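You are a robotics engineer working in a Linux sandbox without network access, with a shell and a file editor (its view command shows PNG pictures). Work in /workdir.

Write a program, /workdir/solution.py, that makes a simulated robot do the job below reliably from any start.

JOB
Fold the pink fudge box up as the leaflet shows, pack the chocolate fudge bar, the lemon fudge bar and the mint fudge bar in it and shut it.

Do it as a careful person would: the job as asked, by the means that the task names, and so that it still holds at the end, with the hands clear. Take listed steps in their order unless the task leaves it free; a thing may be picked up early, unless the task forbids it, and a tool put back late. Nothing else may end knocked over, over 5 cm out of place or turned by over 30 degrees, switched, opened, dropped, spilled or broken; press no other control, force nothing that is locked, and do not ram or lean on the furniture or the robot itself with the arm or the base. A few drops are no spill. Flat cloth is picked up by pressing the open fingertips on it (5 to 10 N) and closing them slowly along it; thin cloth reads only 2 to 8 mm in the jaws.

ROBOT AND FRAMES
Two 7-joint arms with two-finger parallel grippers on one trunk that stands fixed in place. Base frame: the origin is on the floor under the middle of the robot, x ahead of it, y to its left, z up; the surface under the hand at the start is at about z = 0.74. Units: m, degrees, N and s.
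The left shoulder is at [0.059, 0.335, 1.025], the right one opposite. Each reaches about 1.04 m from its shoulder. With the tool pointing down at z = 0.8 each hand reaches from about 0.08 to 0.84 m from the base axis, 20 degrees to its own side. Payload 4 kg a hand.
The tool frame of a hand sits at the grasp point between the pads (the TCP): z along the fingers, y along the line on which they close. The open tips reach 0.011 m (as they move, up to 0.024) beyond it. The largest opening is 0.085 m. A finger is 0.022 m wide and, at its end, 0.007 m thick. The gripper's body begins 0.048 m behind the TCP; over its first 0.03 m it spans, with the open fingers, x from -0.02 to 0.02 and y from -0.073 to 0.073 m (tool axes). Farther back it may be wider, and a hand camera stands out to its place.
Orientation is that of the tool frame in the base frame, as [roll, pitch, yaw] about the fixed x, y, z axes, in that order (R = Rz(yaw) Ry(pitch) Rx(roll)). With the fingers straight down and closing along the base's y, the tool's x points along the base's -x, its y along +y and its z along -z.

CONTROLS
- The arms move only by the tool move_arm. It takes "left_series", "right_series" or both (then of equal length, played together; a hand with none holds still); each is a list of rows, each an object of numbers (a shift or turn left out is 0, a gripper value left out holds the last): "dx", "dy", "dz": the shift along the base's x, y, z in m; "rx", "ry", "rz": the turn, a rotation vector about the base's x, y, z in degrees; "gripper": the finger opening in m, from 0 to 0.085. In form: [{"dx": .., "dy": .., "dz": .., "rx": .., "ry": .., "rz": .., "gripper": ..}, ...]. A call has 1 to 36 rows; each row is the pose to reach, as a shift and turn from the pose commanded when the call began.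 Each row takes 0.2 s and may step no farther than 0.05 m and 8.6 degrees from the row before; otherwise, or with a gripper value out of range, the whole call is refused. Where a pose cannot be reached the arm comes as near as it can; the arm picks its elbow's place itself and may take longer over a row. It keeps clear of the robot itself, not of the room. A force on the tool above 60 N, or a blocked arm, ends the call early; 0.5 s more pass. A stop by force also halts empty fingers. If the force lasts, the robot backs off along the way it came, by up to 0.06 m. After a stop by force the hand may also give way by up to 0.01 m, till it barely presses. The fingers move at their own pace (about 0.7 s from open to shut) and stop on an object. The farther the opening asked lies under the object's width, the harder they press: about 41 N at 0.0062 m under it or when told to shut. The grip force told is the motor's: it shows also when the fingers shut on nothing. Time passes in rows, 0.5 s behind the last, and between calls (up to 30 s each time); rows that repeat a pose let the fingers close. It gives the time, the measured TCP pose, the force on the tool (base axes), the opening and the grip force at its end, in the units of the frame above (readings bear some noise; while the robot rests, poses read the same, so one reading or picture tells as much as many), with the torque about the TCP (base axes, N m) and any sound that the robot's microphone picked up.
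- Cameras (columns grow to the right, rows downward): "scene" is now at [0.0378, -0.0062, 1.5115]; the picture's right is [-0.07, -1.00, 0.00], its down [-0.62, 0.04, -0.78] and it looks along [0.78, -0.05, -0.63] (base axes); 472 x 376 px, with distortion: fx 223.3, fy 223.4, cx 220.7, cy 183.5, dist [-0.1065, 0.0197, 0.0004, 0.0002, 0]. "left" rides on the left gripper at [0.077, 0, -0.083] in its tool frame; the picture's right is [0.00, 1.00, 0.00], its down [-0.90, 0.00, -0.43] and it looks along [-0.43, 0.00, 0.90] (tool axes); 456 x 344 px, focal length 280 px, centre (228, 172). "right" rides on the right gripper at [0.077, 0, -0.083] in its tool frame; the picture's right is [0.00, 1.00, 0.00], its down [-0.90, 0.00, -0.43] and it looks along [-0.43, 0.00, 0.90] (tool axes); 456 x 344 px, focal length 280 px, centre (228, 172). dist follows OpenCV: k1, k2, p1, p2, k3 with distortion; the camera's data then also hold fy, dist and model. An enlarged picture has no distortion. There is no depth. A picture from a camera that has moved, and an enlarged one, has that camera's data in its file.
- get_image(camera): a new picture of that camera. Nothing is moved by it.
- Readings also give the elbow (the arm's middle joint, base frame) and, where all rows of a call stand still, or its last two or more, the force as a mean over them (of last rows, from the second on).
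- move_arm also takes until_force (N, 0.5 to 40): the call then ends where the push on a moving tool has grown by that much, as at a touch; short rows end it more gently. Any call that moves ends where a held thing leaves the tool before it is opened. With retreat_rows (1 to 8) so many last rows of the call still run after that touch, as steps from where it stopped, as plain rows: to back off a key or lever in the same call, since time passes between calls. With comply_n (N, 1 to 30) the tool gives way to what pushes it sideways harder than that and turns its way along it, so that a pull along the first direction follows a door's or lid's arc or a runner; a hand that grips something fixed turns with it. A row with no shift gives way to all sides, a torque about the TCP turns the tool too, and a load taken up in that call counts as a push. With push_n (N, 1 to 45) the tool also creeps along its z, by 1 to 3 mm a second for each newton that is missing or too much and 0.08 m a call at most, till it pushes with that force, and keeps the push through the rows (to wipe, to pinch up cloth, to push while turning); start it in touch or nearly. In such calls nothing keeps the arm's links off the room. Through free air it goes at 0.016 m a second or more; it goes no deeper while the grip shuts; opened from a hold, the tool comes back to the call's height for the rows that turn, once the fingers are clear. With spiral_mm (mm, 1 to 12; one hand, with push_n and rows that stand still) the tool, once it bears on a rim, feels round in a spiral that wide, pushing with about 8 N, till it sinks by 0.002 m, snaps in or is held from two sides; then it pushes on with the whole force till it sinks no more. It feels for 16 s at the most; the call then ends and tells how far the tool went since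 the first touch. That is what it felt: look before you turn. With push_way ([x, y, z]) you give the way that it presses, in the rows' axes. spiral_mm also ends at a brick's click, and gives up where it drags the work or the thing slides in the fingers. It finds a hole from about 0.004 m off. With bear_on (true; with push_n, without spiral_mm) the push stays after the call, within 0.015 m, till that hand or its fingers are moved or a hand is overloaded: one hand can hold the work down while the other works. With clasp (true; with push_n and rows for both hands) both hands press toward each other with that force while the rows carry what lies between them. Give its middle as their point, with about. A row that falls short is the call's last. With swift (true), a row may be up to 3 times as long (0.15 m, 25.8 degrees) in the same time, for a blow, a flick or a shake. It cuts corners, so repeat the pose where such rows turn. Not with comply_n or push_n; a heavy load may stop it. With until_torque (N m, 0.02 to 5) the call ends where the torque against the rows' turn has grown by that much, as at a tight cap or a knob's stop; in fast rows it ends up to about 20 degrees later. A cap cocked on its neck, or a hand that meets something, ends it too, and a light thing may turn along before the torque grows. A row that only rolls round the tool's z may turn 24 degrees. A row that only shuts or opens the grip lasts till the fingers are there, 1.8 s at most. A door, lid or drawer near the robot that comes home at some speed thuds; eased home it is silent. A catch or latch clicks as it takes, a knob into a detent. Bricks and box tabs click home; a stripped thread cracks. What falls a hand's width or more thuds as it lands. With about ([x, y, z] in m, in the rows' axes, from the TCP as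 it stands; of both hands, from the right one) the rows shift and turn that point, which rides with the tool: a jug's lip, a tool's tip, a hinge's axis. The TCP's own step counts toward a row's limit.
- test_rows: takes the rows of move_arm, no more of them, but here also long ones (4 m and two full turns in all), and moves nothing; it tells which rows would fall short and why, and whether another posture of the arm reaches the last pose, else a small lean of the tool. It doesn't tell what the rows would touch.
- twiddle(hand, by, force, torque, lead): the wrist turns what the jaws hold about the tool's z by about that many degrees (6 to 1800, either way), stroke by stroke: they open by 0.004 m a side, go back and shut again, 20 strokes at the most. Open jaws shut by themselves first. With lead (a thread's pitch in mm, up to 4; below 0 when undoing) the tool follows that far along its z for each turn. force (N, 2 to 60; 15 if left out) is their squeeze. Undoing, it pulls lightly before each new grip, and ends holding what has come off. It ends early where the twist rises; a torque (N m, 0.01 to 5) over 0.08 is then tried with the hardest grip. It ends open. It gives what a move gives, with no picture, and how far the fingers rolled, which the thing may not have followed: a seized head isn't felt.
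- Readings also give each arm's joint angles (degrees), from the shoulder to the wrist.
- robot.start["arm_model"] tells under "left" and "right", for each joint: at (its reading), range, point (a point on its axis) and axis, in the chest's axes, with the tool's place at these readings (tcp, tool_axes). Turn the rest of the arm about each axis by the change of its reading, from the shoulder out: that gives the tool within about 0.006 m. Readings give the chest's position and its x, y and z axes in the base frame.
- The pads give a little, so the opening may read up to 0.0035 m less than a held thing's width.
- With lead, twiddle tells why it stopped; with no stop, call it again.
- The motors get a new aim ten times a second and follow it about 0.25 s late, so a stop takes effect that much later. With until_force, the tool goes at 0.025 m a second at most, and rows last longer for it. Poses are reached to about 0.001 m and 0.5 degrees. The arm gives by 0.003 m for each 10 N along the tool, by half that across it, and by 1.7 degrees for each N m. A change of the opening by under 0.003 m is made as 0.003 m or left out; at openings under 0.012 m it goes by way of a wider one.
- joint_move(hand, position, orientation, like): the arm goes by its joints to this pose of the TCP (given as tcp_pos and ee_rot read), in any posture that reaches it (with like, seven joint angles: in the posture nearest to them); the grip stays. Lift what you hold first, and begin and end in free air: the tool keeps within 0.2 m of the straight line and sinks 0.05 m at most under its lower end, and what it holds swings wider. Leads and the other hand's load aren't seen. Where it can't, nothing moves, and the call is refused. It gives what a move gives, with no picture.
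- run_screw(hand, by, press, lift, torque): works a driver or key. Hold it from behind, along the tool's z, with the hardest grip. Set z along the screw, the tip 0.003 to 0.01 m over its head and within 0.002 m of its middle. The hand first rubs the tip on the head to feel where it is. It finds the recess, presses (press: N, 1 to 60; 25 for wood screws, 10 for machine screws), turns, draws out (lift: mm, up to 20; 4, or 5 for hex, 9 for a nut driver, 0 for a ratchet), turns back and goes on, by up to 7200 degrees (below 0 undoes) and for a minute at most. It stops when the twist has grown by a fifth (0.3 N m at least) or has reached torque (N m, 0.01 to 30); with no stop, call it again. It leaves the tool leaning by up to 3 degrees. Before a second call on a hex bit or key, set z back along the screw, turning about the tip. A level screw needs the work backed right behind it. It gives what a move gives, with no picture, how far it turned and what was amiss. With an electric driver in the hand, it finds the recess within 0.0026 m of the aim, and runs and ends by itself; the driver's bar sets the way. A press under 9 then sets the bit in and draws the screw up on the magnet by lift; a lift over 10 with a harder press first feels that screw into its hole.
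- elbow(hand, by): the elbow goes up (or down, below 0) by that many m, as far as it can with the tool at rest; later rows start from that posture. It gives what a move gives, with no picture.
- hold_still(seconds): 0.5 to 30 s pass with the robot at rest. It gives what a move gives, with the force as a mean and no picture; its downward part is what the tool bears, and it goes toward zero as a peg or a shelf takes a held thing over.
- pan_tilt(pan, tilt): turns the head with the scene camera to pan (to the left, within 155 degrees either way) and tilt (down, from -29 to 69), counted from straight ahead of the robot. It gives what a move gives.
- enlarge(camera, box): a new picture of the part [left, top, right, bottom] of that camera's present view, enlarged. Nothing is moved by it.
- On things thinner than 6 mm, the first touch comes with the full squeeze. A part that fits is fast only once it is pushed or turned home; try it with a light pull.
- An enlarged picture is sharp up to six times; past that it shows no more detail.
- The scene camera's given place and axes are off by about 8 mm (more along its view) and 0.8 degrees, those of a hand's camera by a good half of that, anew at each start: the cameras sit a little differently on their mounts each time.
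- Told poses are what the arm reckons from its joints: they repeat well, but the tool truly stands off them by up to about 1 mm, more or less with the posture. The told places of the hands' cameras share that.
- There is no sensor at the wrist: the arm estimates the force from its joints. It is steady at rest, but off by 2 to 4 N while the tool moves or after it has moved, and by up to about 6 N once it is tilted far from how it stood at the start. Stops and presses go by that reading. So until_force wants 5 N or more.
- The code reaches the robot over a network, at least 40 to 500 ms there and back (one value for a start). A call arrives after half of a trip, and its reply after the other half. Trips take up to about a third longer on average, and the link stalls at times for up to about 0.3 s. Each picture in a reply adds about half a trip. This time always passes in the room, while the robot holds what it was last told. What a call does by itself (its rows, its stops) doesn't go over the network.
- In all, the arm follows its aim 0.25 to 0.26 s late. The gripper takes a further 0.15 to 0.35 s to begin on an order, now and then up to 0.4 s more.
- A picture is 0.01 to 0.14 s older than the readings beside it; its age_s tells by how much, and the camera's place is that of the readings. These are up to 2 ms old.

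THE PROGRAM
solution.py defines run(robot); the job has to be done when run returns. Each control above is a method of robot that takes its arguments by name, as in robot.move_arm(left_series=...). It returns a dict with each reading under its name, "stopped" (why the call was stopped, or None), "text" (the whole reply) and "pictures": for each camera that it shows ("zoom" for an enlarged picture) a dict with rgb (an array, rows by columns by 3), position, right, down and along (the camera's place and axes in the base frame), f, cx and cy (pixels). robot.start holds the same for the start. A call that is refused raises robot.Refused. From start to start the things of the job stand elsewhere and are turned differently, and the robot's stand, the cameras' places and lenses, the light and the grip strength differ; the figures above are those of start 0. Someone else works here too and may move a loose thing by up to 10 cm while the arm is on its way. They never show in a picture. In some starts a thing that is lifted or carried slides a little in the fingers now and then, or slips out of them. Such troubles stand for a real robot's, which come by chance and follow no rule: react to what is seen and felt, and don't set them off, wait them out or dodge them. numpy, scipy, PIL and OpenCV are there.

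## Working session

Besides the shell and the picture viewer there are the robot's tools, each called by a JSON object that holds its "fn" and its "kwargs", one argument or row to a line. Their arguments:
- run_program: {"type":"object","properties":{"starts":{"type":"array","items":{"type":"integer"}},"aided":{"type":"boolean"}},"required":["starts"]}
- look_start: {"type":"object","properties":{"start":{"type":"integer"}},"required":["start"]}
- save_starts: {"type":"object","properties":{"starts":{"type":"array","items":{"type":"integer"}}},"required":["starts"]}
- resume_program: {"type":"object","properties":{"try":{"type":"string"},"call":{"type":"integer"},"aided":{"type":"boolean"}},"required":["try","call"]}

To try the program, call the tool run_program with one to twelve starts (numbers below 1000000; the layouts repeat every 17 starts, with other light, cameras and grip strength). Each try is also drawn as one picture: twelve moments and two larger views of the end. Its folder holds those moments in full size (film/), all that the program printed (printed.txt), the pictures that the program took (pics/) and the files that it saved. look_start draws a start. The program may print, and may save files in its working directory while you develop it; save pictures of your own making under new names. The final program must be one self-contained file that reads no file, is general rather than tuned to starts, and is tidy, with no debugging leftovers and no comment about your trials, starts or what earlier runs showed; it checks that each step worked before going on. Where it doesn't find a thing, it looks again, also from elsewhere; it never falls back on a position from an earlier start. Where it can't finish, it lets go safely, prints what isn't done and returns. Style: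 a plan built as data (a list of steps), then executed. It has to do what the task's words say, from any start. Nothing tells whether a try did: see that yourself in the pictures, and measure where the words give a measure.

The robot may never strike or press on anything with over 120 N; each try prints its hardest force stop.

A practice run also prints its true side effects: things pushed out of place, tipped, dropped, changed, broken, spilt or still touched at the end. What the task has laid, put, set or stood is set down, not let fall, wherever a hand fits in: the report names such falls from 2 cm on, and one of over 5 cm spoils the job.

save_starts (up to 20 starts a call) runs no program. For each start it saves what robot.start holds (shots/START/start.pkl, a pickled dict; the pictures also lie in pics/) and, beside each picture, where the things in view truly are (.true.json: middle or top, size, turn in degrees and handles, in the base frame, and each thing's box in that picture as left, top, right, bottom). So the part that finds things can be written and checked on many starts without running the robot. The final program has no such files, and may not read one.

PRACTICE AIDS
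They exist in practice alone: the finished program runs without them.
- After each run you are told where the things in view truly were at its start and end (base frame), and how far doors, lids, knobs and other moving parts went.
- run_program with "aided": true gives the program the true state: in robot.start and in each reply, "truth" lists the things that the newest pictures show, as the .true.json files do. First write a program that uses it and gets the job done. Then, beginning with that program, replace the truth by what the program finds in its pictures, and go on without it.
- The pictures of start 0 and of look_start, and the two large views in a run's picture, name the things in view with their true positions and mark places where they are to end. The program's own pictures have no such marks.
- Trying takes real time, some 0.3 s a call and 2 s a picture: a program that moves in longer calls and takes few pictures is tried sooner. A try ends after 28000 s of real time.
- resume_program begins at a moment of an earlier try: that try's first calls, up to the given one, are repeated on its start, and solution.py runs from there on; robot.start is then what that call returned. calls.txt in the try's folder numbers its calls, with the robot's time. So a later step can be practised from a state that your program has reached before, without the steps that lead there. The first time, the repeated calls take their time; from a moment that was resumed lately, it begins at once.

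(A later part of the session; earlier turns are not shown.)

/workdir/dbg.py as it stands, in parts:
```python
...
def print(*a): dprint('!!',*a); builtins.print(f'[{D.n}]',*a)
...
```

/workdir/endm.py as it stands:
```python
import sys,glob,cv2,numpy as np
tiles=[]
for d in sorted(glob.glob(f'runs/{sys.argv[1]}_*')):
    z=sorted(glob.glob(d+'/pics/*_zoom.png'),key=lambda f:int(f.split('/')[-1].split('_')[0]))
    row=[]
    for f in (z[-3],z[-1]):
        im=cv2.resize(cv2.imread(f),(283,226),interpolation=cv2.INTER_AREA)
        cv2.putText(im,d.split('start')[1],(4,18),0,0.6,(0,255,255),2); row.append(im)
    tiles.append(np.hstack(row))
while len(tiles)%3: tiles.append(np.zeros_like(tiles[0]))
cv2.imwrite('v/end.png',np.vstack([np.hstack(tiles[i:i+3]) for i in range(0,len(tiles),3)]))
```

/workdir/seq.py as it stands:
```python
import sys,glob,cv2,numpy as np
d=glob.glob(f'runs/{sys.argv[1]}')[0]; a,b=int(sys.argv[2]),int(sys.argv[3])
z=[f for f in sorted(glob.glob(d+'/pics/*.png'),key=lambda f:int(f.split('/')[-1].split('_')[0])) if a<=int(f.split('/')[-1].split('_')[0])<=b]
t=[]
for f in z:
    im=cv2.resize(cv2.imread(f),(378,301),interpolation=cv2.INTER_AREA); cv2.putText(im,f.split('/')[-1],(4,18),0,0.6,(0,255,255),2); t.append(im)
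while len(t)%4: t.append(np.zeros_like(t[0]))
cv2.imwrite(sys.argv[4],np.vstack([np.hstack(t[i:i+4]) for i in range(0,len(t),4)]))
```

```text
truly, at the start (base frame, m): pink fudge box middle [0.631, 0.049, 0.741], turned -177.0 degrees; chocolate fudge bar middle [0.851, 0.258, 0.753], turned -70.0 degrees; pink fudge box inside top [0.631, 0.047, 0.743], turned -177.0 degrees; lemon fudge bar middle [0.852, 0.029, 0.753], turned 103.0 degrees; mint fudge bar middle [0.85, -0.125, 0.753], turned -90.0 degrees; pink fudge box right lid wing middle [0.545, -0.178, 0.741], turned to 0.0 degrees (shut 90.0, open 0.0); pink fudge box right back ear middle [0.53, -0.068, 0.741], turned to 0.0 degrees (shut 90.0, open 0.0); pink fudge box lid middle [0.641, -0.17, 0.741], turned to 0.0 degrees (shut 90.0, open 0.0); pink fudge box right front ear middle [0.519, 0.157, 0.741], turned to -0.0 degrees (shut 90.0, open 0.0); pink fudge box lid flap middle [0.646, -0.272, 0.741], turned to 0.0 degrees (shut 90.0, open 0.0); cake pillar middle [0.58, -0.395, 0.767], turned -90.0 degrees; pink fudge box inner wall middle [0.623, 0.219, 0.741], turned to -0.0 degrees (shut 90.0, open 0.0); pink fudge box wall top middle [0.625, 0.19, 0.741], turned to -0.0 degrees (shut 90.0, open 0.0); pink fudge box front wall middle [0.626, 0.161, 0.741], turned to -0.0 degrees (shut 90.0, open 0.0); pink fudge box back wall middle [0.636, -0.063, 0.741], turned to -0.0 degrees (shut 90.0, open 0.0); cake pillar middle [0.648, -0.395, 0.767], turned -90.0 degrees
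truly, at the end (base frame, m): pink fudge box middle [0.602, 0.058, 0.741], turned -179.0 degrees; pink fudge box inside top [0.602, 0.057, 0.743], turned -179.0 degrees; small cake tier middle [0.59, -0.535, 0.764], turned -90.0 degrees; cake pillar middle [0.58, -0.457, 0.767], turned -90.0 degrees; cake pillar middle [0.58, -0.395, 0.767], turned -90.0 degrees; cake pillar middle [0.648, -0.457, 0.767], turned -90.0 degrees; cake pillar middle [0.648, -0.395, 0.767], turned -90.0 degrees; letter r tile middle [0.728, 0.55, 0.753], turned -86.0 degrees; letter o tile middle [0.728, 0.493, 0.753], turned -81.0 degrees; medium cake tier middle [0.78, -0.47, 0.782], turned -70.0 degrees; letter p tile middle [0.793, 0.55, 0.753], turned -97.0 degrees; embosser rail middle [0.748, 0.755, 0.761], turned -90.0 degrees; letter t tile middle [0.793, 0.493, 0.753], turned -81.0 degrees; letter g tile middle [0.638, 0.875, 0.753], turned -90.0 degrees
truly, parts that move: pink fudge box right lid wing turns from 90 (shut) to 0 (open) degrees: 0 at the start, 0 to 158.9 on the way, 93 at the end; pink fudge box right back ear turns from 90 (shut) to 0 (open) degrees: 0 at the start, -26.5 to 151.2 on the way, 89.5 at the end; pink fudge box lid turns from 90 (shut) to 0 (open) degrees: 0 at the start, -1.1 to 93.5 on the way, 93.5 at the end; pink fudge box right front ear turns from 90 (shut) to 0 (open) degrees: -0 at the start, -26.5 to 150.1 on the way, 89.6 at the end; pink fudge box lid flap turns from 90 (shut) to 0 (open) degrees: 0 at the start, 0 to 104.3 on the way, 86.3 at the end; pink fudge box inner wall turns from 90 (shut) to 0 (open) degrees: -0 at the start, -0 to 110 on the way, 88.9 at the end; pink fudge box wall top turns from 90 (shut) to 0 (open) degrees: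 -0 at the start, -0.1 to 98.4 on the way, 90.3 at the end; pink fudge box front wall turns from 90 (shut) to 0 (open) degrees: -0 at the start, -0 to 90.6 on the way, 89.4 at the end
The box is folded, packed and shut.

start 218: the program ran to its end; ended at 944 s after 387 calls; force stops 0; side effects: none; picture: runs/075_start218/film.png
truly, at the start (base frame, m): pink fudge box middle [0.611, 0.097, 0.741], turned 148.0 degrees; chocolate fudge bar middle [0.802, 0.295, 0.753], turned -88.0 degrees; pink fudge box inside top [0.611, 0.096, 0.743], turned 148.0 degrees; lemon fudge bar middle [0.81, 0.09, 0.753], turned -90.0 degrees; mint fudge bar middle [0.801, -0.032, 0.753], turned -89.0 degrees; pink fudge box lid middle [0.496, -0.089, 0.741], turned to -0.0 degrees (shut 90.0, open 0.0); pink fudge box left lid wing middle [0.577, -0.143, 0.741], turned to 0.0 degrees (shut 90.0, open 0.0); pink fudge box back wall middle [0.552, 0.002, 0.741], turned to -0.0 degrees (shut 90.0, open 0.0); pink fudge box lid flap middle [0.442, -0.176, 0.741], turned to 0.0 degrees (shut 90.0, open 0.0); pink fudge box left back ear middle [0.644, -0.054, 0.741], turned to 0.0 degrees (shut 90.0, open 0.0); pink fudge box right lid wing middle [0.412, -0.041, 0.741], turned to 0.0 degrees (shut 90.0, open 0.0); cake pillar middle [0.53, -0.295, 0.767], turned -90.0 degrees; cake pillar middle [0.598, -0.295, 0.767], turned -90.0 degrees; pink fudge box right back ear middle [0.462, 0.058, 0.741], turned to 0.0 degrees (shut 90.0, open 0.0); pink fudge box left side middle [0.703, 0.041, 0.741], turned to -0.0 degrees (shut 90.0, open 0.0); cake pillar middle [0.53, -0.357, 0.767], turned -90.0 degrees
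truly, at the end (base frame, m): pink fudge box middle [0.553, 0.124, 0.741], turned -179.0 degrees; pink fudge box inside top [0.553, 0.123, 0.743], turned -179.0 degrees; mint fudge bar middle [0.554, 0.079, 0.756], turned -179.0 degrees; small cake tier middle [0.54, -0.435, 0.764], turned -90.0 degrees; letter o tile middle [0.678, 0.593, 0.753], turned -81.0 degrees; cake pillar middle [0.53, -0.357, 0.767], turned -90.0 degrees; letter r tile middle [0.678, 0.65, 0.753], turned -86.0 degrees; cake pillar middle [0.598, -0.357, 0.767], turned -90.0 degrees; letter t tile middle [0.743, 0.593, 0.753], turned -81.0 degrees; cake pillar middle [0.53, -0.295, 0.767], turned -90.0 degrees; letter p tile middle [0.743, 0.65, 0.753], turned -97.0 degrees; cake pillar middle [0.598, -0.295, 0.767], turned -90.0 degrees; medium cake tier middle [0.73, -0.37, 0.782], turned -70.0 degrees; brass thumb nut middle [0.808, 0.64, 0.749], turned 90.0 degrees; pink fudge box wall top middle [0.552, 0.208, 0.792], turned to 90.7 degrees (shut 90.0, open 0.0); embosser rail middle [0.698, 0.855, 0.761], turned -90.0 degrees
truly, parts that move: pink fudge box lid turns from 90 (shut) to 0 (open) degrees: -0 at the start, -1 to 93.7 on the way, 93.7 at the end; pink fudge box left lid wing turns from 90 (shut) to 0 (open) degrees: 0 at the start, 0 to 159.7 on the way, 93.2 at the end; pink fudge box back wall turns from 90 (shut) to 0 (open) degrees: -0 at the start, -2.1 to 90.1 on the way, 87.6 at the end; pink fudge box lid flap turns from 90 (shut) to 0 (open) degrees: 0 at the start, 0 to 104.3 on the way, 86.1 at the end; pink fudge box left back ear turns from 90 (shut) to 0 (open) degrees: 0 at the start, -20 to 147.3 on the way, 89.4 at the end; pink fudge box right lid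 wing turns from 90 (shut) to 0 (open) degrees: 0 at the start, 0 to 159.7 on the way, 93.3 at the end; pink fudge box right back ear turns from 90 (shut) to 0 (open) degrees: 0 at the start, -27.5 to 149.6 on the way, 89.5 at the end; pink fudge box left side turns from 90 (shut) to 0 (open) degrees: -0 at the start, -0 to 143.4 on the way, 89.5 at the end
The box is folded, packed and shut.

start 219: the program ran to its end; ended at 819 s after 366 calls; force stops 0; side effects: none; picture: runs/075_start219/film.png
truly, at the start (base frame, m): pink fudge box middle [0.592, 0.148, 0.741], turned -179.0 degrees; chocolate fudge bar middle [0.743, 0.193, 0.753], turned -85.0 degrees; pink fudge box inside top [0.592, 0.146, 0.743], turned -179.0 degrees; lemon fudge bar middle [0.759, 0.045, 0.753], turned -90.0 degrees; mint fudge bar middle [0.729, -0.229, 0.753], turned -108.0 degrees; pink fudge box right front ear middle [0.482, 0.258, 0.741], turned to -0.0 degrees (shut 90.0, open 0.0); pink fudge box right lid wing middle [0.5, -0.077, 0.741], turned to 0.0 degrees (shut 90.0, open 0.0); cake pillar middle [0.48, -0.345, 0.767], turned -90.0 degrees; pink fudge box inner wall middle [0.588, 0.318, 0.741], turned to -0.0 degrees (shut 90.0, open 0.0); pink fudge box wall top middle [0.588, 0.289, 0.741], turned to -0.0 degrees (shut 90.0, open 0.0); pink fudge box front wall middle [0.589, 0.26, 0.741], turned to -0.0 degrees (shut 90.0, open 0.0); cake pillar middle [0.548, -0.345, 0.767], turned -90.0 degrees; pink fudge box lid flap middle [0.599, -0.173, 0.741], turned to 0.0 degrees (shut 90.0, open 0.0); pink fudge box right side middle [0.484, 0.146, 0.741], turned to -0.0 degrees (shut 90.0, open 0.0); pink fudge box lid middle [0.597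, -0.071, 0.741], turned to 0.0 degrees (shut 90.0, open 0.0); cake pillar middle [0.48, -0.407, 0.767], turned -90.0 degrees
truly, at the end (base frame, m): pink fudge box middle [0.501, 0.151, 0.741], turned -180.0 degrees; chocolate fudge bar middle [0.506, 0.204, 0.756], turned 179.0 degrees; pink fudge box inside top [0.501, 0.149, 0.743], turned -180.0 degrees; lemon fudge bar middle [0.502, 0.155, 0.756], turned 180.0 degrees; mint fudge bar middle [0.5, 0.104, 0.756], turned -180.0 degrees; small cake tier middle [0.49, -0.485, 0.764], turned -90.0 degrees; cake pillar middle [0.48, -0.407, 0.767], turned -90.0 degrees; letter r tile middle [0.628, 0.6, 0.753], turned -86.0 degrees; letter o tile middle [0.628, 0.543, 0.753], turned -81.0 degrees; cake pillar middle [0.548, -0.407, 0.767], turned -90.0 degrees; cake pillar middle [0.48, -0.345, 0.767], turned -90.0 degrees; letter p tile middle [0.693, 0.6, 0.753], turned -97.0 degrees; letter t tile middle [0.693, 0.543, 0.753], turned -81.0 degrees; cake pillar middle [0.548, -0.345, 0.767], turned -90.0 degrees; medium cake tier middle [0.68, -0.42, 0.782], turned -70.0 degrees; embosser rail middle [0.648, 0.805, 0.761], turned -90.0 degrees
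truly, parts that move: pink fudge box right front ear turns from 90 (shut) to 0 (open) degrees: -0 at the start, -27.9 to 149 on the way, 89.6 at the end; pink fudge box right lid wing turns from 90 (shut) to 0 (open) degrees: 0 at the start, 0 to 158.4 on the way, 91.9 at the end; pink fudge box inner wall turns from 90 (shut) to 0 (open) degrees: -0 at the start, -0.4 to 107.4 on the way, 85.5 at the end; pink fudge box wall top turns from 90 (shut) to 0 (open) degrees: -0 at the start, -0.3 to 97.9 on the way, 93.7 at the end; pink fudge box front wall turns from 90 (shut) to 0 (open) degrees: -0 at the start, -0 to 90.6 on the way, 89.5 at the end; pink fudge box lid flap turns from 90 (shut) to 0 (open) degrees: 0 at the start, 0 to 106 on the way, 86.6 at the end; pink fudge box right side turns from 90 (shut) to 0 (open) degrees: -0 at the start, -0 to 146.7 on the way, 89.7 at the end; pink fudge box lid turns from 90 (shut) to 0 (open) degrees: 0 at the start, -1 to 93.1 on the way, 93.1 at the end
The box is folded, packed and shut.

start 220: the program ran to its end; ended at 807 s after 355 calls; force stops 0; side effects: none; picture: runs/075_start220/film.png
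truly, at the start (base frame, m): pink fudge box middle [0.571, -0.003, 0.741], turned 173.0 degrees; chocolate fudge bar middle [0.808, 0.163, 0.753], turned -80.0 degrees; pink fudge box inside top [0.571, -0.005, 0.743], turned 173.0 degrees; lemon fudge bar middle [0.806, 0.007, 0.753], turned -93.0 degrees; mint fudge bar middle [0.805, -0.129, 0.753], turned -101.0 degrees; pink fudge box lid middle [0.543, -0.22, 0.741], turned to 0.0 degrees (shut 90.0, open 0.0); pink fudge box right lid wing middle [0.446, -0.211, 0.741], turned to 0.0 degrees (shut 90.0, open 0.0); pink fudge box back wall middle [0.557, -0.114, 0.741], turned to -0.0 degrees (shut 90.0, open 0.0); pink fudge box right back ear middle [0.451, -0.1, 0.741], turned to 0.0 degrees (shut 90.0, open 0.0); pink fudge box lid flap middle [0.529, -0.322, 0.741], turned to 0.0 degrees (shut 90.0, open 0.0); pink fudge box left lid wing middle [0.638, -0.236, 0.741], turned to 0.0 degrees (shut 90.0, open 0.0); cake pillar middle [0.53, -0.395, 0.767], turned -90.0 degrees; pink fudge box right front ear middle [0.479, 0.123, 0.741], turned to -0.0 degrees (shut 90.0, open 0.0); pink fudge box left back ear middle [0.663, -0.127, 0.741], turned to 0.0 degrees (shut 90.0, open 0.0); cake pillar middle [0.598, -0.395, 0.767], turned -90.0 degrees; pink fudge box inner wall middle [0.593, 0.165, 0.741], turned to -0.0 degrees (shut 90.0, open 0.0)
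truly, at the end (base frame, m): pink fudge box middle [0.553, 0.074, 0.741], turned 179.0 degrees; chocolate fudge bar middle [0.553, 0.126, 0.756], turned -2.0 degrees; pink fudge box inside top [0.553, 0.073, 0.743], turned 179.0 degrees; lemon fudge bar middle [0.555, 0.08, 0.756], turned -2.0 degrees; mint fudge bar middle [0.556, 0.028, 0.756], turned 179.0 degrees; small cake tier middle [0.54, -0.535, 0.764], turned -90.0 degrees; cake pillar middle [0.53, -0.457, 0.767], turned -90.0 degrees; cake pillar middle [0.598, -0.457, 0.767], turned -90.0 degrees; cake pillar middle [0.53, -0.395, 0.767], turned -90.0 degrees; cake pillar middle [0.598, -0.395, 0.767], turned -90.0 degrees; letter r tile middle [0.678, 0.55, 0.753], turned -86.0 degrees; letter o tile middle [0.678, 0.493, 0.753], turned -81.0 degrees; medium cake tier middle [0.73, -0.47, 0.782], turned -70.0 degrees; letter p tile middle [0.743, 0.55, 0.753], turned -97.0 degrees; letter t tile middle [0.743, 0.493, 0.753], turned -81.0 degrees; embosser rail middle [0.698, 0.755, 0.761], turned -90.0 degrees
truly, parts that move: pink fudge box lid turns from 90 (shut) to 0 (open) degrees: 0 at the start, -1 to 92.8 on the way, 92.8 at the end; pink fudge box right lid wing turns from 90 (shut) to 0 (open) degrees: 0 at the start, 0 to 159.1 on the way, 92.5 at the end; pink fudge box back wall turns from 90 (shut) to 0 (open) degrees: -0 at the start, -2.6 to 89.7 on the way, 87.6 at the end; pink fudge box right back ear turns from 90 (shut) to 0 (open) degrees: 0 at the start, -27.7 to 149.4 on the way, 89.4 at the end; pink fudge box lid flap turns from 90 (shut) to 0 (open) degrees: 0 at the start, 0 to 105.1 on the way, 86.9 at the end; pink fudge box left lid wing turns from 90 (shut) to 0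 (open) degrees: 0 at the start, 0 to 159.6 on the way, 92.7 at the end; pink fudge box right front ear turns from 90 (shut) to 0 (open) degrees: -0 at the start, -27.8 to 147.6 on the way, 89.6 at the end; pink fudge box left back ear turns from 90 (shut) to 0 (open) degrees: 0 at the start, -14.2 to 146.9 on the way, 89.4 at the end
The box is folded, packed and shut.

start 221: the program ran to its end; ended at 846 s after 396 calls; force stops 0; side effects: none; picture: runs/075_start221/film.png
truly, at the start (base frame, m): pink fudge box middle [0.633, 0.13, 0.741], turned 179.0 degrees; chocolate fudge bar middle [0.792, 0.218, 0.753], turned -78.0 degrees; pink fudge box inside top [0.633, 0.128, 0.743], turned 179.0 degrees; lemon fudge bar middle [0.806, 0.065, 0.753], turned -89.0 degrees; mint fudge bar middle [0.816, -0.294, 0.753], turned 15.0 degrees; pink fudge box right lid wing middle [0.531, -0.091, 0.741], turned to 0.0 degrees (shut 90.0, open 0.0); pink fudge box lid flap middle [0.625, -0.192, 0.741], turned to 0.0 degrees (shut 90.0, open 0.0); pink fudge box lid middle [0.628, -0.089, 0.741], turned to 0.0 degrees (shut 90.0, open 0.0); cake pillar middle [0.53, -0.395, 0.767], turned -90.0 degrees; pink fudge box right back ear middle [0.523, 0.02, 0.741], turned to 0.0 degrees (shut 90.0, open 0.0); cake pillar middle [0.598, -0.395, 0.767], turned -90.0 degrees; pink fudge box left lid wing middle [0.724, -0.095, 0.741], turned to 0.0 degrees (shut 90.0, open 0.0); pink fudge box back wall middle [0.63, 0.018, 0.741], turned to -0.0 degrees (shut 90.0, open 0.0); cake pillar middle [0.53, -0.457, 0.767], turned -90.0 degrees; pink fudge box right front ear middle [0.528, 0.245, 0.741], turned to -0.0 degrees (shut 90.0, open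 0.0); cake pillar middle [0.598, -0.457, 0.767], turned -90.0 degrees
truly, at the end (base frame, m): pink fudge box middle [0.552, 0.16, 0.741], turned 178.0 degrees; pink fudge box inside top [0.552, 0.159, 0.743], turned 178.0 degrees; lemon fudge bar middle [0.553, 0.165, 0.756], turned 178.0 degrees; mint fudge bar middle [0.555, 0.114, 0.756], turned -2.0 degrees; small cake tier middle [0.54, -0.535, 0.764], turned -90.0 degrees; cake pillar middle [0.53, -0.457, 0.767], turned -90.0 degrees; cake pillar middle [0.598, -0.457, 0.767], turned -90.0 degrees; cake pillar middle [0.53, -0.395, 0.767], turned -90.0 degrees; cake pillar middle [0.598, -0.395, 0.767], turned -90.0 degrees; letter r tile middle [0.678, 0.55, 0.753], turned -86.0 degrees; letter o tile middle [0.678, 0.493, 0.753], turned -81.0 degrees; medium cake tier middle [0.73, -0.47, 0.782], turned -70.0 degrees; letter p tile middle [0.743, 0.55, 0.753], turned -97.0 degrees; letter t tile middle [0.743, 0.493, 0.753], turned -81.0 degrees; embosser rail middle [0.698, 0.755, 0.761], turned -90.0 degrees; letter g tile middle [0.588, 0.875, 0.753], turned -90.0 degrees
truly, parts that move: pink fudge box right lid wing turns from 90 (shut) to 0 (open) degrees: 0 at the start, 0 to 154.5 on the way, 89.7 at the end; pink fudge box lid flap turns from 90 (shut) to 0 (open) degrees: 0 at the start, 0 to 104.3 on the way, 86.5 at the end; pink fudge box lid turns from 90 (shut) to 0 (open) degrees: 0 at the start, -1.1 to 93.2 on the way, 93.2 at the end; pink fudge box right back ear turns from 90 (shut) to 0 (open) degrees: 0 at the start, -26.8 to 148.5 on the way, 89.5 at the end; pink fudge box left lid wing turns from 90 (shut) to 0 (open) degrees: 0 at the start, 0 to 160 on the way, 92.6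 at the end; pink fudge box back wall turns from 90 (shut) to 0 (open) degrees: -0 at the start, -2.2 to 90.2 on the way, 87.6 at the end; pink fudge box right front ear turns from 90 (shut) to 0 (open) degrees: -0 at the start, -26.8 to 149.8 on the way, 89.6 at the end; pink fudge box right side turns from 90 (shut) to 0 (open) degrees: -0 at the start, -0 to 145.8 on the way, 89.8 at the end
Could not fold the front wall up: what the fingers held slipped out.
Could not pack the lemon fudge bar: what the fingers held slipped out.
The box is folded, packed and shut.

start 222: the program ran to its end; ended at 818 s after 394 calls; force stops 0; side effects: none; picture: runs/075_start222/film.png
truly, at the start (base frame, m): pink fudge box middle [0.518, 0.077, 0.741], turned 168.0 degrees; chocolate fudge bar middle [0.742, 0.264, 0.753], turned -86.0 degrees; pink fudge box inside top [0.518, 0.075, 0.743], turned 168.0 degrees; lemon fudge bar middle [0.748, 0.075, 0.753], turned -96.0 degrees; mint fudge bar middle [0.74, -0.176, 0.753], turned 96.0 degrees; pink fudge box left lid wing middle [0.565, -0.162, 0.741], turned to 0.0 degrees (shut 90.0, open 0.0); pink fudge box lid middle [0.471, -0.138, 0.741], turned to -0.0 degrees (shut 90.0, open 0.0); pink fudge box lid flap middle [0.449, -0.238, 0.741], turned to 0.0 degrees (shut 90.0, open 0.0); cake pillar middle [0.48, -0.345, 0.767], turned -90.0 degrees; cake pillar middle [0.548, -0.345, 0.767], turned -90.0 degrees; pink fudge box right lid wing middle [0.376, -0.12, 0.741], turned to 0.0 degrees (shut 90.0, open 0.0); pink fudge box back wall middle [0.494, -0.033, 0.741], turned to -0.0 degrees (shut 90.0, open 0.0); pink fudge box left back ear middle [0.599, -0.056, 0.741], turned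 to 0.0 degrees (shut 90.0, open 0.0); cake pillar middle [0.48, -0.407, 0.767], turned -90.0 degrees; cake pillar middle [0.548, -0.407, 0.767], turned -90.0 degrees; pink fudge box right front ear middle [0.438, 0.209, 0.741], turned to -0.0 degrees (shut 90.0, open 0.0)
truly, at the end (base frame, m): pink fudge box middle [0.499, 0.098, 0.741], turned -179.0 degrees; pink fudge box inside top [0.499, 0.097, 0.743], turned -179.0 degrees; lemon fudge bar middle [0.499, 0.104, 0.756], turned -180.0 degrees; mint fudge bar middle [0.497, 0.053, 0.756], turned 1.0 degrees; small cake tier middle [0.49, -0.485, 0.764], turned -90.0 degrees; cake pillar middle [0.48, -0.407, 0.767], turned -90.0 degrees; letter r tile middle [0.628, 0.6, 0.753], turned -86.0 degrees; letter o tile middle [0.628, 0.543, 0.753], turned -81.0 degrees; cake pillar middle [0.548, -0.407, 0.767], turned -90.0 degrees; cake pillar middle [0.48, -0.345, 0.767], turned -90.0 degrees; letter p tile middle [0.693, 0.6, 0.753], turned -97.0 degrees; letter t tile middle [0.693, 0.543, 0.753], turned -81.0 degrees; cake pillar middle [0.548, -0.345, 0.767], turned -90.0 degrees; medium cake tier middle [0.68, -0.42, 0.782], turned -70.0 degrees; embosser rail middle [0.648, 0.805, 0.761], turned -90.0 degrees; brass thumb nut middle [0.758, 0.59, 0.749], turned 90.0 degrees
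truly, parts that move: pink fudge box left lid wing turns from 90 (shut) to 0 (open) degrees: 0 at the start, 0 to 160.6 on the way, 93.1 at the end; pink fudge box lid turns from 90 (shut) to 0 (open) degrees: -0 at the start, -1 to 93.6 on the way, 93.6 at the end; pink fudge box lid flap turns from 90 (shut) to 0 (open) degrees: 0 at the start, 0 to 105.5 on the way, 86.2 at the end; pink fudge box right lid wing turns from 90 (shut) to 0 (open) degrees: 0 at the start, 0 to 158.7 on the way, 92.2 at the end; pink fudge box back wall turns from 90 (shut) to 0 (open) degrees: -0 at the start, -2 to 90.1 on the way, 87.6 at the end; pink fudge box left back ear turns from 90 (shut) to 0 (open) degrees: 0 at the start, -18.8 to 148.3 on the way, 89.4 at the end; pink fudge box right front ear turns from 90 (shut) to 0 (open) degrees: -0 at the start, -27.1 to 151.1 on the way, 89.6 at the end; pink fudge box right back ear turns from 90 (shut) to 0 (open) degrees: 0 at the start, -27.1 to 149 on the way, 89.5 at the end
Could not pack the chocolate fudge bar: what the fingers held slipped out.
Could not pack the chocolate fudge bar: what the fingers held slipped out.
Could not pack the lemon fudge bar: what the fingers held slipped out.
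The box is folded, packed and shut.
```

```bash
cd /workdir && cp -r src src_075 && cp solution.py final_075.py; python3 endm.py 075; ls runs/075_start212/pics | grep png | tr '\n' ' ' | sed 's/_zoom.png//g'; echo; sed -n 175,215p runs/075_start212/calls.txt | tr '\n' ';'
```

```text
000_left.png 000_right.png 000_scene.png 006_scene.png 007 009_left.png 012_left.png 014_left.png 017 018 019 025 031 036 041 045 050 059 063 080 096 105 107 110 120 130 138 141 151 161 169 178 182 185 220 226 227 232 240 241 246 251 258 267 270 274 287 300 313 318 319 320 324 329 337 338 339 340 341 342 346 351 360 361 362 363 364 365 369 374 383 384 385 386 387 392 416 
175 386.6 s move_arm;176 389.4 s move_arm;177 394.0 s hold_still;178 395.7 s move_arm;179 396.7 s move_arm;180 399.2 s move_arm;181 402.2 s joint_move;182 402.3 s enlarge;183 404.0 s move_arm;184 406.1 s move_arm;185 407.3 s move_arm;186 412.5 s move_arm;187 412.6 s enlarge;188 412.8 s enlarge;189 417.1 s move_arm;190 418.2 s move_arm;191 422.0 s move_arm;192 423.2 s move_arm;193 423.2 s enlarge;194 424.6 s move_arm;195 426.2 s move_arm;196 427.6 s move_arm;197 430.9 s move_arm;198 432.3 s move_arm;199 436.1 s move_arm;200 436.1 s enlarge;201 436.4 s enlarge;202 439.9 s move_arm;203 441.1 s move_arm;204 444.9 s move_arm;205 446.0 s move_arm;206 446.1 s enlarge;207 447.4 s move_arm;208 449.2 s move_arm;209 450.9 s move_arm;210 451.0 s enlarge;211 452.1 s move_arm;212 455.5 s move_arm;213 456.5 s move_arm;214 460.2 s move_arm;215 465.2 s move_arm;
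```

View /workdir/v/end.png

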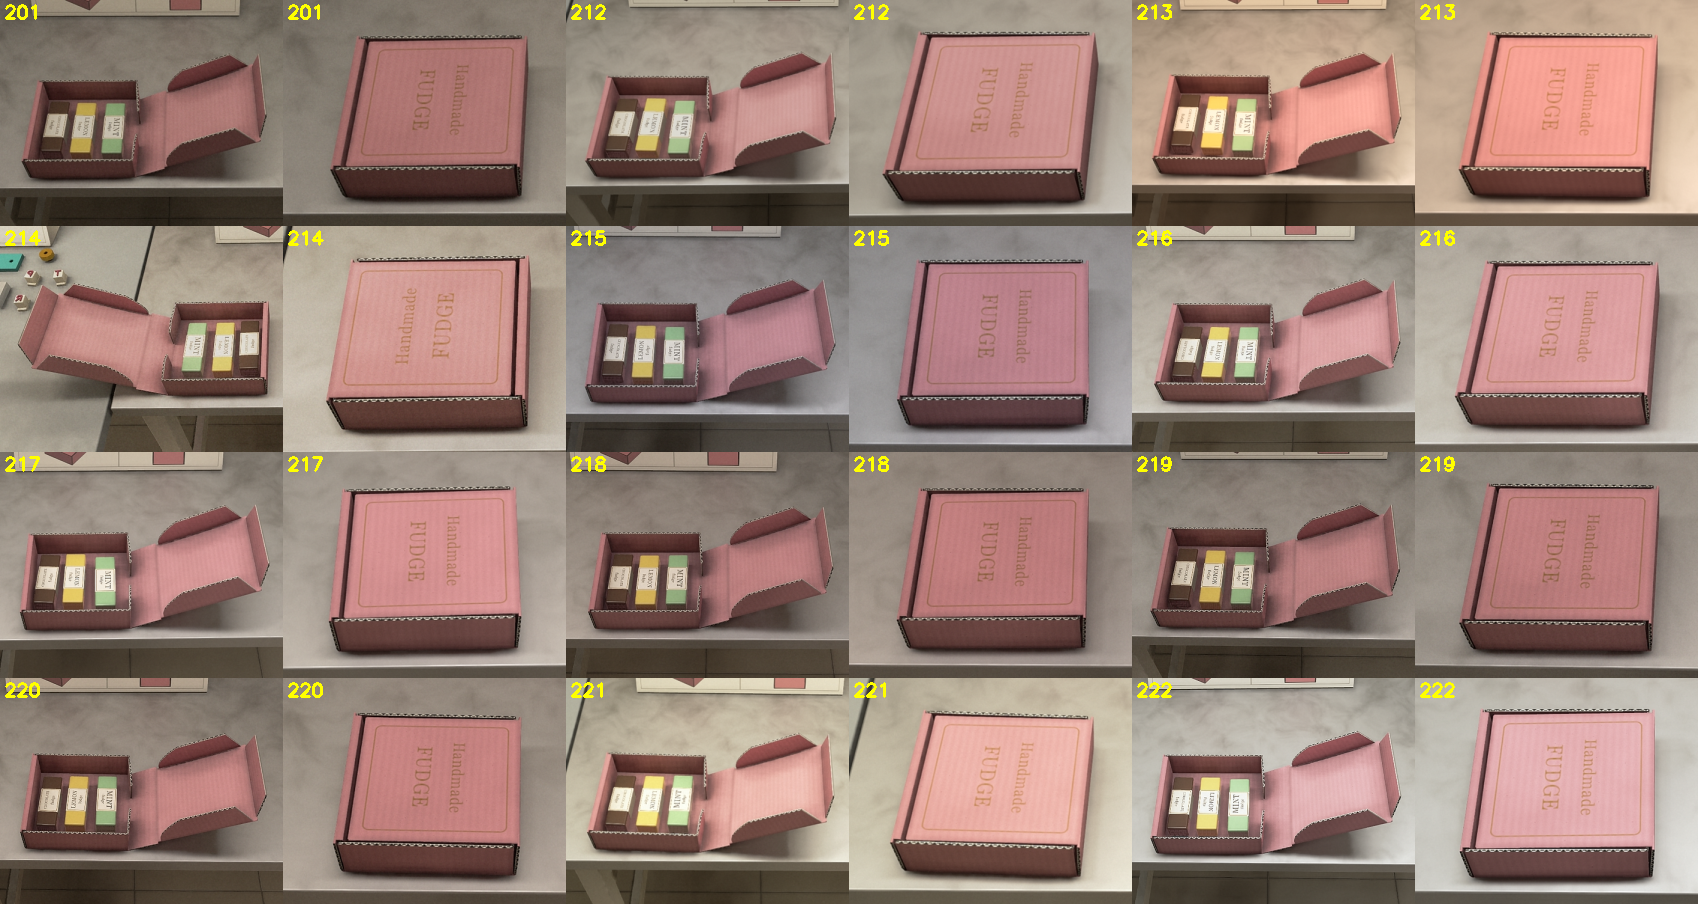

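```bash
cd /workdir && python3 seq.py 075_start212 226 251 v/a.png; for r in 063 068 073; do for d in runs/${r}_*; do awk -v d=$d '/^S10 /{f=1} /^S11 /{f=0} f && / F\[/ && /^   \[/ {print d, $0}' $d/dbg.txt; done; done | grep -E '\] l .* r ' | sed -E 's/ err .*//' | awk 'NR%3==2' | cut -c6-170 | head -30
```

```text
063_start19    [180] l [10.  1.  3.] g0/25 F[-9. -1. 17.] r [  2. 280.   2.] g0/25 F[-1. -2.  9.]
063_start19    [187] l [ 2. -1.  3.] g0/25 F[-9. -2. 18.] r [ -0. 280.   3.] g0/25 F[0. 2. 9.]
063_start20    [186] l [5. 8. 3.] g0/34 F[-4. -7. 25.] r [  3. 287.   2.] g0/34 F[-4. -6. 17.]
063_start24    [188] l [  9. 281.   3.] g0/20 F[-8.  0. 21.] r [10.  0.  2.] g0/20 F[-3. -0. 13.]
063_start29    [190] l [  5. -30.   3.] g0/31 F[-1.  7. 16.] r [  4. 251.   3.] g0/31 F[-2.  8. 16.]
063_start30    [178] l [ 6. 21.  3.] g0/18 F[-3. -4. 11.] r [  7. 297.   3.] g0/18 F[-3. -7. 16.]
063_start31    [187] l [  9. -59.   3.] g0/13 F[-2.  7. 15.] r [  6. 221.   3.] g0/13 F[-2.  5. 16.]
063_start32    [189] l [ 6. -0.  3.] g0/24 F[-9. -1. 20.] r [  3. 281.   3.] g0/24 F[-4. -0. 14.]
063_start33    [179] l [ 7. -0.  3.] g0/19 F[-6. -1. 17.] r [  3. 280.   3.] g0/19 F[-10.   1.  17.]
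063_start38    [180] l [ 4. -0.  3.] g0/29 F[-8.  1. 19.] r [  3. 280.   2.] g0/29 F[-6.  4. 16.]
063_start40    [179] l [  7. 280.   2.] g0/30 F[-7.  1. 20.] r [5. 0. 3.] g0/30 F[-4. -2. 11.]
068_start42    [218] l [ 8. 19.  3.] g0/11 F[-4. -7. 22.] r [  9. 297.   3.] g0/11 F[-4. -6. 18.]
068_start43    [210] l [ 5. -1.  2.] g0/12 F[-8. -1. 20.] r [  0. 280.   3.] g0/12 F[0. 2. 8.]
068_start44    [196] l [  7. 263.   2.] g0/24 F[-5. 10. 18.] r [  8. -19.   4.] g0/24 F[-2.  4. 15.]
068_start45    [190] l [  7. -89.   2.] g0/28 F[-1.  5. 17.] r [  2. 191.   2.] g0/28 F[ 1.  8. 16.]
068_start45    [197] l [  3. -16.   3.] g0/28 F[-3.  5. 18.] r [  0. 264.   2.] g0/28 F[ 0.  9. 16.]
068_start46    [190] l [  9. -28.   3.] g0/25 F[-3.  6. 19.] r [  2. 251.   3.] g0/25 F[-1.  9. 18.]
068_start47    [182] l [ 7. 20.  3.] g0/28 F[-1. -5. 13.] r [  9. 298.   3.] g0/28 F[-1. -7. 19.]
068_start48    [192] l [  9. -38.   2.] g0/27 F[-3.  6. 18.] r [  5. 241.   3.] g0/27 F[-1. 10. 20.]
068_start50    [183] l [ 5. -0.  3.] g0/23 F[-6.  0. 18.] r [  3. 280.   3.] g0/23 F[-6.  3. 17.]
068_start51    [191] l [ 5. -0.  2.] g0/20 F[-5. -1. 16.] r [  5. 281.   3.] g0/20 F[-6.  2. 17.]
068_start52    [190] l [ 8. -9.  2.] g0/23 F[-4.  5. 20.] r [  2. 273.   3.] g0/22 F[-5. 12. 20.]
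068_start58    [182] l [  8. 281.   3.] g0/26 F[-7. -1. 20.] r [10.  0.  3.] g0/26 F[-8. -1. 15.]
073_start100    [194] l [6. 1. 3.] g0/12 F[-7.  1. 19.] r [  3. 280.   3.] g0/12 F[-7.  2. 19.]
073_start134    [194] l [5. 1. 3.] g0/12 F[-12.  -1.  22.] r [  2. 280.   3.] g0/12 F[-4. -0. 14.]
073_start139    [183] l [ 6. 19.  3.] g0/16 F[-3. -8. 21.] r [  4. 297.   2.] g0/16 F[-1. -8. 15.]
073_start147    [191] l [  9. -68.   3.] g0/21 F[-1.  7. 19.] r [ -1. 211.   3.] g0/21 F[ 0. 10. 18.]
073_start43    [191] l [3. 0. 3.] g0/12 F[-8.  0. 20.] r [ -0. 280.   3.] g0/12 F[2. 0. 7.]
073_start49    [191] l [8. 1. 2.] g0/17 F[-8.  1. 21.] r [  4. 281.   3.] g0/17 F[-8.  2. 13.]
073_start53    [191] l [8. 1. 3.] g0/19 F[-4. -0. 15.] r [  6. 280.   3.] g0/20 F[-8.  1. 17.]
```

View /workdir/v/a.png

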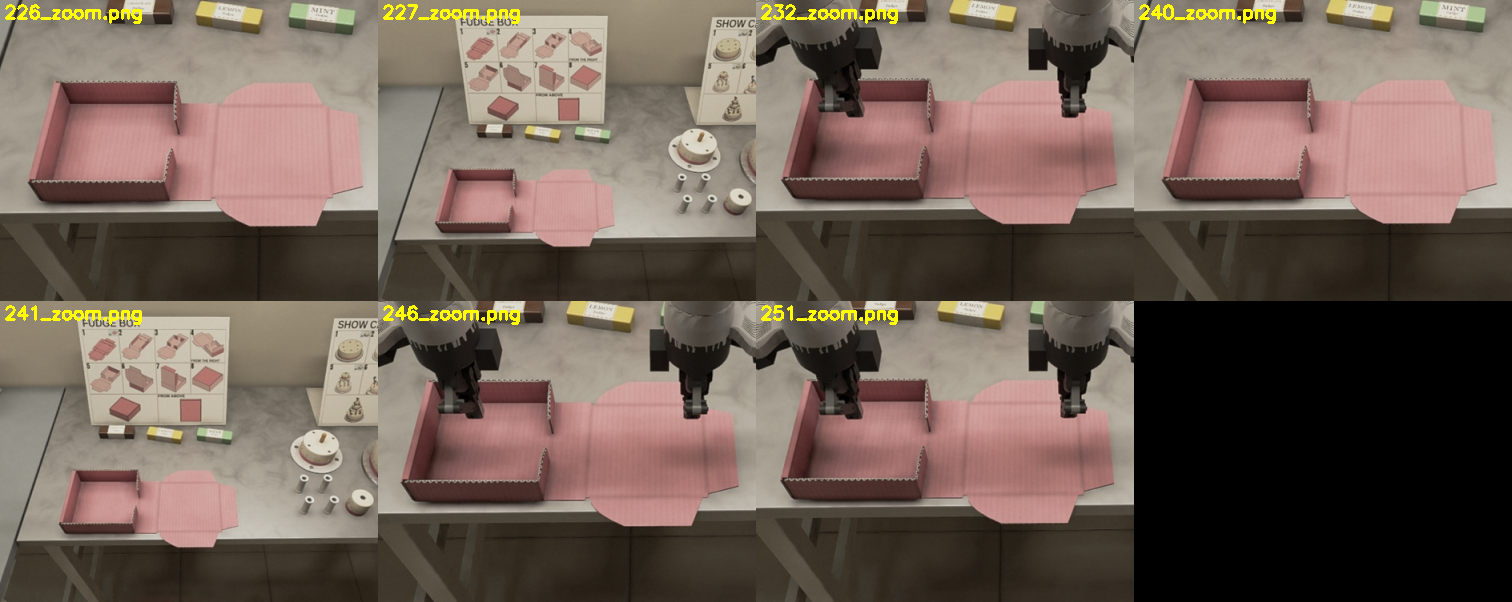

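```bash
cd /workdir && cat > solution.py <<'EOF'
def run(robot):
    print("\n".join(l for l in robot.start["text"].split("\n") if not l.startswith(("chest", "head", "truth")))[:1300])
EOF
```

```text
(no output)
```

{"fn": "resume_program", "kwargs": {
  "try": "runs/075_start212",
  "call": 195
}}

```text
start 212: the program ran to its end; ended at 426 s after 0 calls; force stops 1, the hardest at 60 N; side effects: fudge box is still touched; fudge box lid is still touched; picture: runs/076_start212/film.png
truly, at the start (base frame, m): pink fudge box middle [0.602, 0.224, 0.741], turned 175.0 degrees; chocolate fudge bar middle [0.761, 0.224, 0.753], turned -91.0 degrees; pink fudge box inside top [0.602, 0.222, 0.743], turned 175.0 degrees; lemon fudge bar middle [0.747, 0.078, 0.753], turned -102.0 degrees; mint fudge bar middle [0.743, -0.072, 0.753], turned -100.0 degrees; pink fudge box inner wall middle [0.617, 0.393, 0.741], turned to -0.0 degrees (shut 90.0, open 0.0); pink fudge box wall top middle [0.615, 0.365, 0.741], turned to -0.0 degrees (shut 90.0, open 0.0); pink fudge box right front ear middle [0.506, 0.346, 0.741], turned to -0.0 degrees (shut 90.0, open 0.0); pink fudge box front wall middle [0.612, 0.336, 0.741], turned to -0.0 degrees (shut 90.0, open 0.0); pink fudge box lid flap middle [0.573, -0.096, 0.741], turned to 0.0 degrees (shut 90.0, open 0.0); letter o tile middle [0.628, 0.593, 0.753], turned -81.0 degrees; cake pillar middle [0.548, -0.295, 0.767], turned -90.0 degrees; cake pillar middle [0.48, -0.295, 0.767], turned -90.0 degrees; pink fudge box lid middle [0.582, 0.006, 0.741], turned to 0.0 degrees (shut 90.0, open 0.0); pink fudge box right lid wing middle [0.485, 0.011, 0.741], turned to 0.0 degrees (shut 90.0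, open 0.0); letter t tile middle [0.693, 0.593, 0.753], turned -81.0 degrees
truly, at the end (base frame, m): pink fudge box middle [0.499, 0.224, 0.741], turned 180.0 degrees; chocolate fudge bar middle [0.761, 0.224, 0.753], turned -91.0 degrees; pink fudge box inside top [0.499, 0.222, 0.743], turned 180.0 degrees; lemon fudge bar middle [0.747, 0.078, 0.753], turned -102.0 degrees; pink fudge box lid flap middle [0.497, -0.098, 0.742], turned to 0.2 degrees (shut 90.0, open 0.0); pink fudge box lid middle [0.498, 0.005, 0.741], turned to 0.0 degrees (shut 90.0, open 0.0); pink fudge box inner wall middle [0.5, 0.304, 0.767], turned to 85.9 degrees (shut 90.0, open 0.0); pink fudge box left side middle [0.581, 0.223, 0.767], turned to 89.7 degrees (shut 90.0, open 0.0); pink fudge box right side middle [0.418, 0.224, 0.767], turned to 89.7 degrees (shut 90.0, open 0.0); pink fudge box front wall middle [0.5, 0.311, 0.767], turned to 89.5 degrees (shut 90.0, open 0.0); pink fudge box wall top middle [0.5, 0.307, 0.792], turned to 93.3 degrees (shut 90.0, open 0.0); pink fudge box left front ear middle [0.552, 0.307, 0.767], turned to 89.6 degrees (shut 90.0, open 0.0); pink fudge box right front ear middle [0.448, 0.308, 0.767], turned to 89.6 degrees (shut 90.0, open 0.0); pink fudge box left back ear middle [0.552, 0.139, 0.767], turned to 86.9 degrees (shut 90.0, open 0.0); pink fudge box right back ear middle [0.446, 0.14, 0.767], turned to 87.3 degrees (shut 90.0, open 0.0); pink fudge box left lid wing middle [0.595, 0.001, 0.742], turned to 0.2 degrees (shut 90.0, open 0.0)
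truly, parts that move: pink fudge box inner wall turns from 90 (shut) to 0 (open) degrees: -0 at the start, -0.2 to 111.4 on the way, 85.9 at the end; pink fudge box wall top turns from 90 (shut) to 0 (open) degrees: -0 at the start, -0 to 98 on the way, 93.3 at the end; pink fudge box right front ear turns from 90 (shut) to 0 (open) degrees: -0 at the start, -28.9 to 148.3 on the way, 89.6 at the end; pink fudge box front wall turns from 90 (shut) to 0 (open) degrees: -0 at the start, -0 to 90.6 on the way, 89.5 at the end; pink fudge box lid flap turns from 90 (shut) to 0 (open) degrees: 0 at the start, 0 to 0.3 on the way, 0.2 at the end; pink fudge box lid turns from 90 (shut) to 0 (open) degrees: 0 at the start, -0.4 to 0.1 on the way, 0 at the end; pink fudge box right lid wing turns from 90 (shut) to 0 (open) degrees: 0 at the start, 0 to 0.5 on the way, 0.4 at the end; pink fudge box left lid wing turns from 90 (shut) to 0 (open) degrees: 0 at the start, 0 to 0.3 on the way, 0.2 at the end
time_s: 426.2
left_tcp_pos: [0.5008, 0.226, 0.767]
left_ee_rot: [179.5, -0.2, 89.7]
left_force: [-1.2, -0.1, 1.9]
left_ft_torque: [-0.09, -0.01, -0.07]
left_grip_width: 0.0
left_grip_force: 26.4
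left_joint angles: [20.9, 41.7, 11.4, 105.7, -13.3, 33.4, -91.1]
left_elbow: [0.324, 0.2349, 1.3382]
right_tcp_pos: [0.4992, -0.0536, 0.7672]
right_ee_rot: [-179.0, 0.5, -90.2]
right_force: [-1.5, -2.0, 1.1]
right_ft_torque: [0.32, -0.04, -0.06]
right_grip_width: 0.0
right_grip_force: 26.8
right_joint angles: [41.1, 47.1, 14.7, 92.6, -16.3, 41.3, -109.0]
right_elbow: [0.2969, -0.1309, 1.3099]
left joints allow a turn about the tool's z of: [340.0, -130.0]
right joints allow a turn about the tool's z of: [100.0, -350.0]
stops so far: 1, the hardest at 60 N
stopped in row 6 (left hand): the force on the tool passed its limit at 60 N (the readings are from after the stop); the commanded pose is now the measured one
```

{"fn": "resume_program", "kwargs": {
  "try": "runs/075_start212",
  "call": 194
}}

```text
start 212: the program ran to its end; ended at 425 s after 0 calls; force stops 0; side effects: none; picture: runs/077_start212/film.png
truly, at the start (base frame, m): pink fudge box middle [0.602, 0.224, 0.741], turned 175.0 degrees; chocolate fudge bar middle [0.761, 0.224, 0.753], turned -91.0 degrees; pink fudge box inside top [0.602, 0.222, 0.743], turned 175.0 degrees; lemon fudge bar middle [0.747, 0.078, 0.753], turned -102.0 degrees; mint fudge bar middle [0.743, -0.072, 0.753], turned -100.0 degrees; pink fudge box inner wall middle [0.617, 0.393, 0.741], turned to -0.0 degrees (shut 90.0, open 0.0); pink fudge box wall top middle [0.615, 0.365, 0.741], turned to -0.0 degrees (shut 90.0, open 0.0); pink fudge box right front ear middle [0.506, 0.346, 0.741], turned to -0.0 degrees (shut 90.0, open 0.0); pink fudge box front wall middle [0.612, 0.336, 0.741], turned to -0.0 degrees (shut 90.0, open 0.0); pink fudge box lid flap middle [0.573, -0.096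, 0.741], turned to 0.0 degrees (shut 90.0, open 0.0); letter o tile middle [0.628, 0.593, 0.753], turned -81.0 degrees; cake pillar middle [0.548, -0.295, 0.767], turned -90.0 degrees; cake pillar middle [0.48, -0.295, 0.767], turned -90.0 degrees; pink fudge box lid middle [0.582, 0.006, 0.741], turned to 0.0 degrees (shut 90.0, open 0.0); pink fudge box right lid wing middle [0.485, 0.011, 0.741], turned to 0.0 degrees (shut 90.0, open 0.0); letter t tile middle [0.693, 0.593, 0.753], turned -81.0 degrees
truly, at the end (base frame, m): pink fudge box middle [0.499, 0.228, 0.742], turned 180.0 degrees; chocolate fudge bar middle [0.761, 0.224, 0.753], turned -91.0 degrees; pink fudge box inside top [0.499, 0.226, 0.743], turned 180.0 degrees; lemon fudge bar middle [0.747, 0.078, 0.753], turned -102.0 degrees; pink fudge box lid flap middle [0.497, -0.093, 0.742], turned to 0.2 degrees (shut 90.0, open 0.0); pink fudge box lid middle [0.498, 0.009, 0.741], turned to 0.0 degrees (shut 90.0, open 0.0); pink fudge box inner wall middle [0.5, 0.308, 0.767], turned to 85.9 degrees (shut 90.0, open 0.0); pink fudge box left side middle [0.581, 0.228, 0.767], turned to 89.7 degrees (shut 90.0, open 0.0); pink fudge box right side middle [0.418, 0.229, 0.767], turned to 89.7 degrees (shut 90.0, open 0.0); pink fudge box wall top middle [0.5, 0.312, 0.792], turned to 93.3 degrees (shut 90.0, open 0.0); pink fudge box front wall middle [0.5, 0.315, 0.767], turned to 89.5 degrees (shut 90.0, open 0.0); pink fudge box left front ear middle [0.552, 0.311, 0.767], turned to 89.6 degrees (shut 90.0, open 0.0); pink fudge box right front ear middle [0.448, 0.312, 0.767], turned to 89.6 degrees (shut 90.0, open 0.0); pink fudge box left back ear middle [0.552, 0.143, 0.767], turned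 to 86.9 degrees (shut 90.0, open 0.0); pink fudge box right back ear middle [0.445, 0.144, 0.767], turned to 87.4 degrees (shut 90.0, open 0.0); pink fudge box right lid wing middle [0.401, 0.006, 0.742], turned to 0.3 degrees (shut 90.0, open 0.0)
truly, parts that move: pink fudge box inner wall turns from 90 (shut) to 0 (open) degrees: -0 at the start, -0.2 to 111.4 on the way, 85.9 at the end; pink fudge box wall top turns from 90 (shut) to 0 (open) degrees: -0 at the start, -0 to 98 on the way, 93.3 at the end; pink fudge box right front ear turns from 90 (shut) to 0 (open) degrees: -0 at the start, -28.9 to 148.3 on the way, 89.6 at the end; pink fudge box front wall turns from 90 (shut) to 0 (open) degrees: -0 at the start, -0 to 90.6 on the way, 89.5 at the end; pink fudge box lid flap turns from 90 (shut) to 0 (open) degrees: 0 at the start, 0 to 0.3 on the way, 0.2 at the end; pink fudge box lid turns from 90 (shut) to 0 (open) degrees: 0 at the start, -0.4 to 0.1 on the way, 0 at the end; pink fudge box right lid wing turns from 90 (shut) to 0 (open) degrees: 0 at the start, 0 to 0.5 on the way, 0.3 at the end; pink fudge box left lid wing turns from 90 (shut) to 0 (open) degrees: 0 at the start, 0 to 0.3 on the way, 0.2 at the end
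time_s: 424.6
left_tcp_pos: [0.5007, 0.2295, 0.7782]
left_ee_rot: [180.0, 0.1, 89.5]
left_force: [0.1, -1.7, 1.5]
left_ft_torque: [0.14, 0.05, 0.0]
left_grip_width: 0.0
left_grip_force: 26.4
left_joint angles: [20.1, 40.5, 11.2, 105.1, -12.7, 35.6, -90.7]
left_elbow: [0.319, 0.2409, 1.3442]
right_tcp_pos: [0.4975, -0.0507, 0.7794]
right_ee_rot: [-179.8, 0.1, -90.4]
right_force: [-0.2, -1.1, 0.5]
right_ft_torque: [0.22, 0.02, -0.14]
right_grip_width: 0.0
right_grip_force: 26.8
right_joint angles: [41.5, 46.3, 15.1, 91.2, -15.6, 44.3, -110.2]
right_elbow: [0.2919, -0.1319, 1.3139]
left joints allow a turn about the tool's z of: [330.0, -130.0]
right joints allow a turn about the tool's z of: [100.0, -350.0]
```

```bash
cd /workdir && cp final_075.py solution.py
```

```text
(no output)
```

```bash
cd /workdir && cmp solution.py final_075.py && cmp solution.py runs/075_start222/solution.py && diff -rq src src_075 && echo "solution.py = the program tested in run 075" && wc -l solution.py; sed -n '194,196p;207,209p' runs/075_start212/calls.txt; ls -d runs/07[5-9]* | tail -4
```

```text
solution.py = the program tested in run 075
1492 solution.py
194 424.6 s move_arm
195 426.2 s move_arm
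196 427.6 s move_arm
207 447.4 s move_arm
208 449.2 s move_arm
209 450.9 s move_arm
runs/075_start221
runs/075_start222
runs/076_start212
runs/077_start212
```

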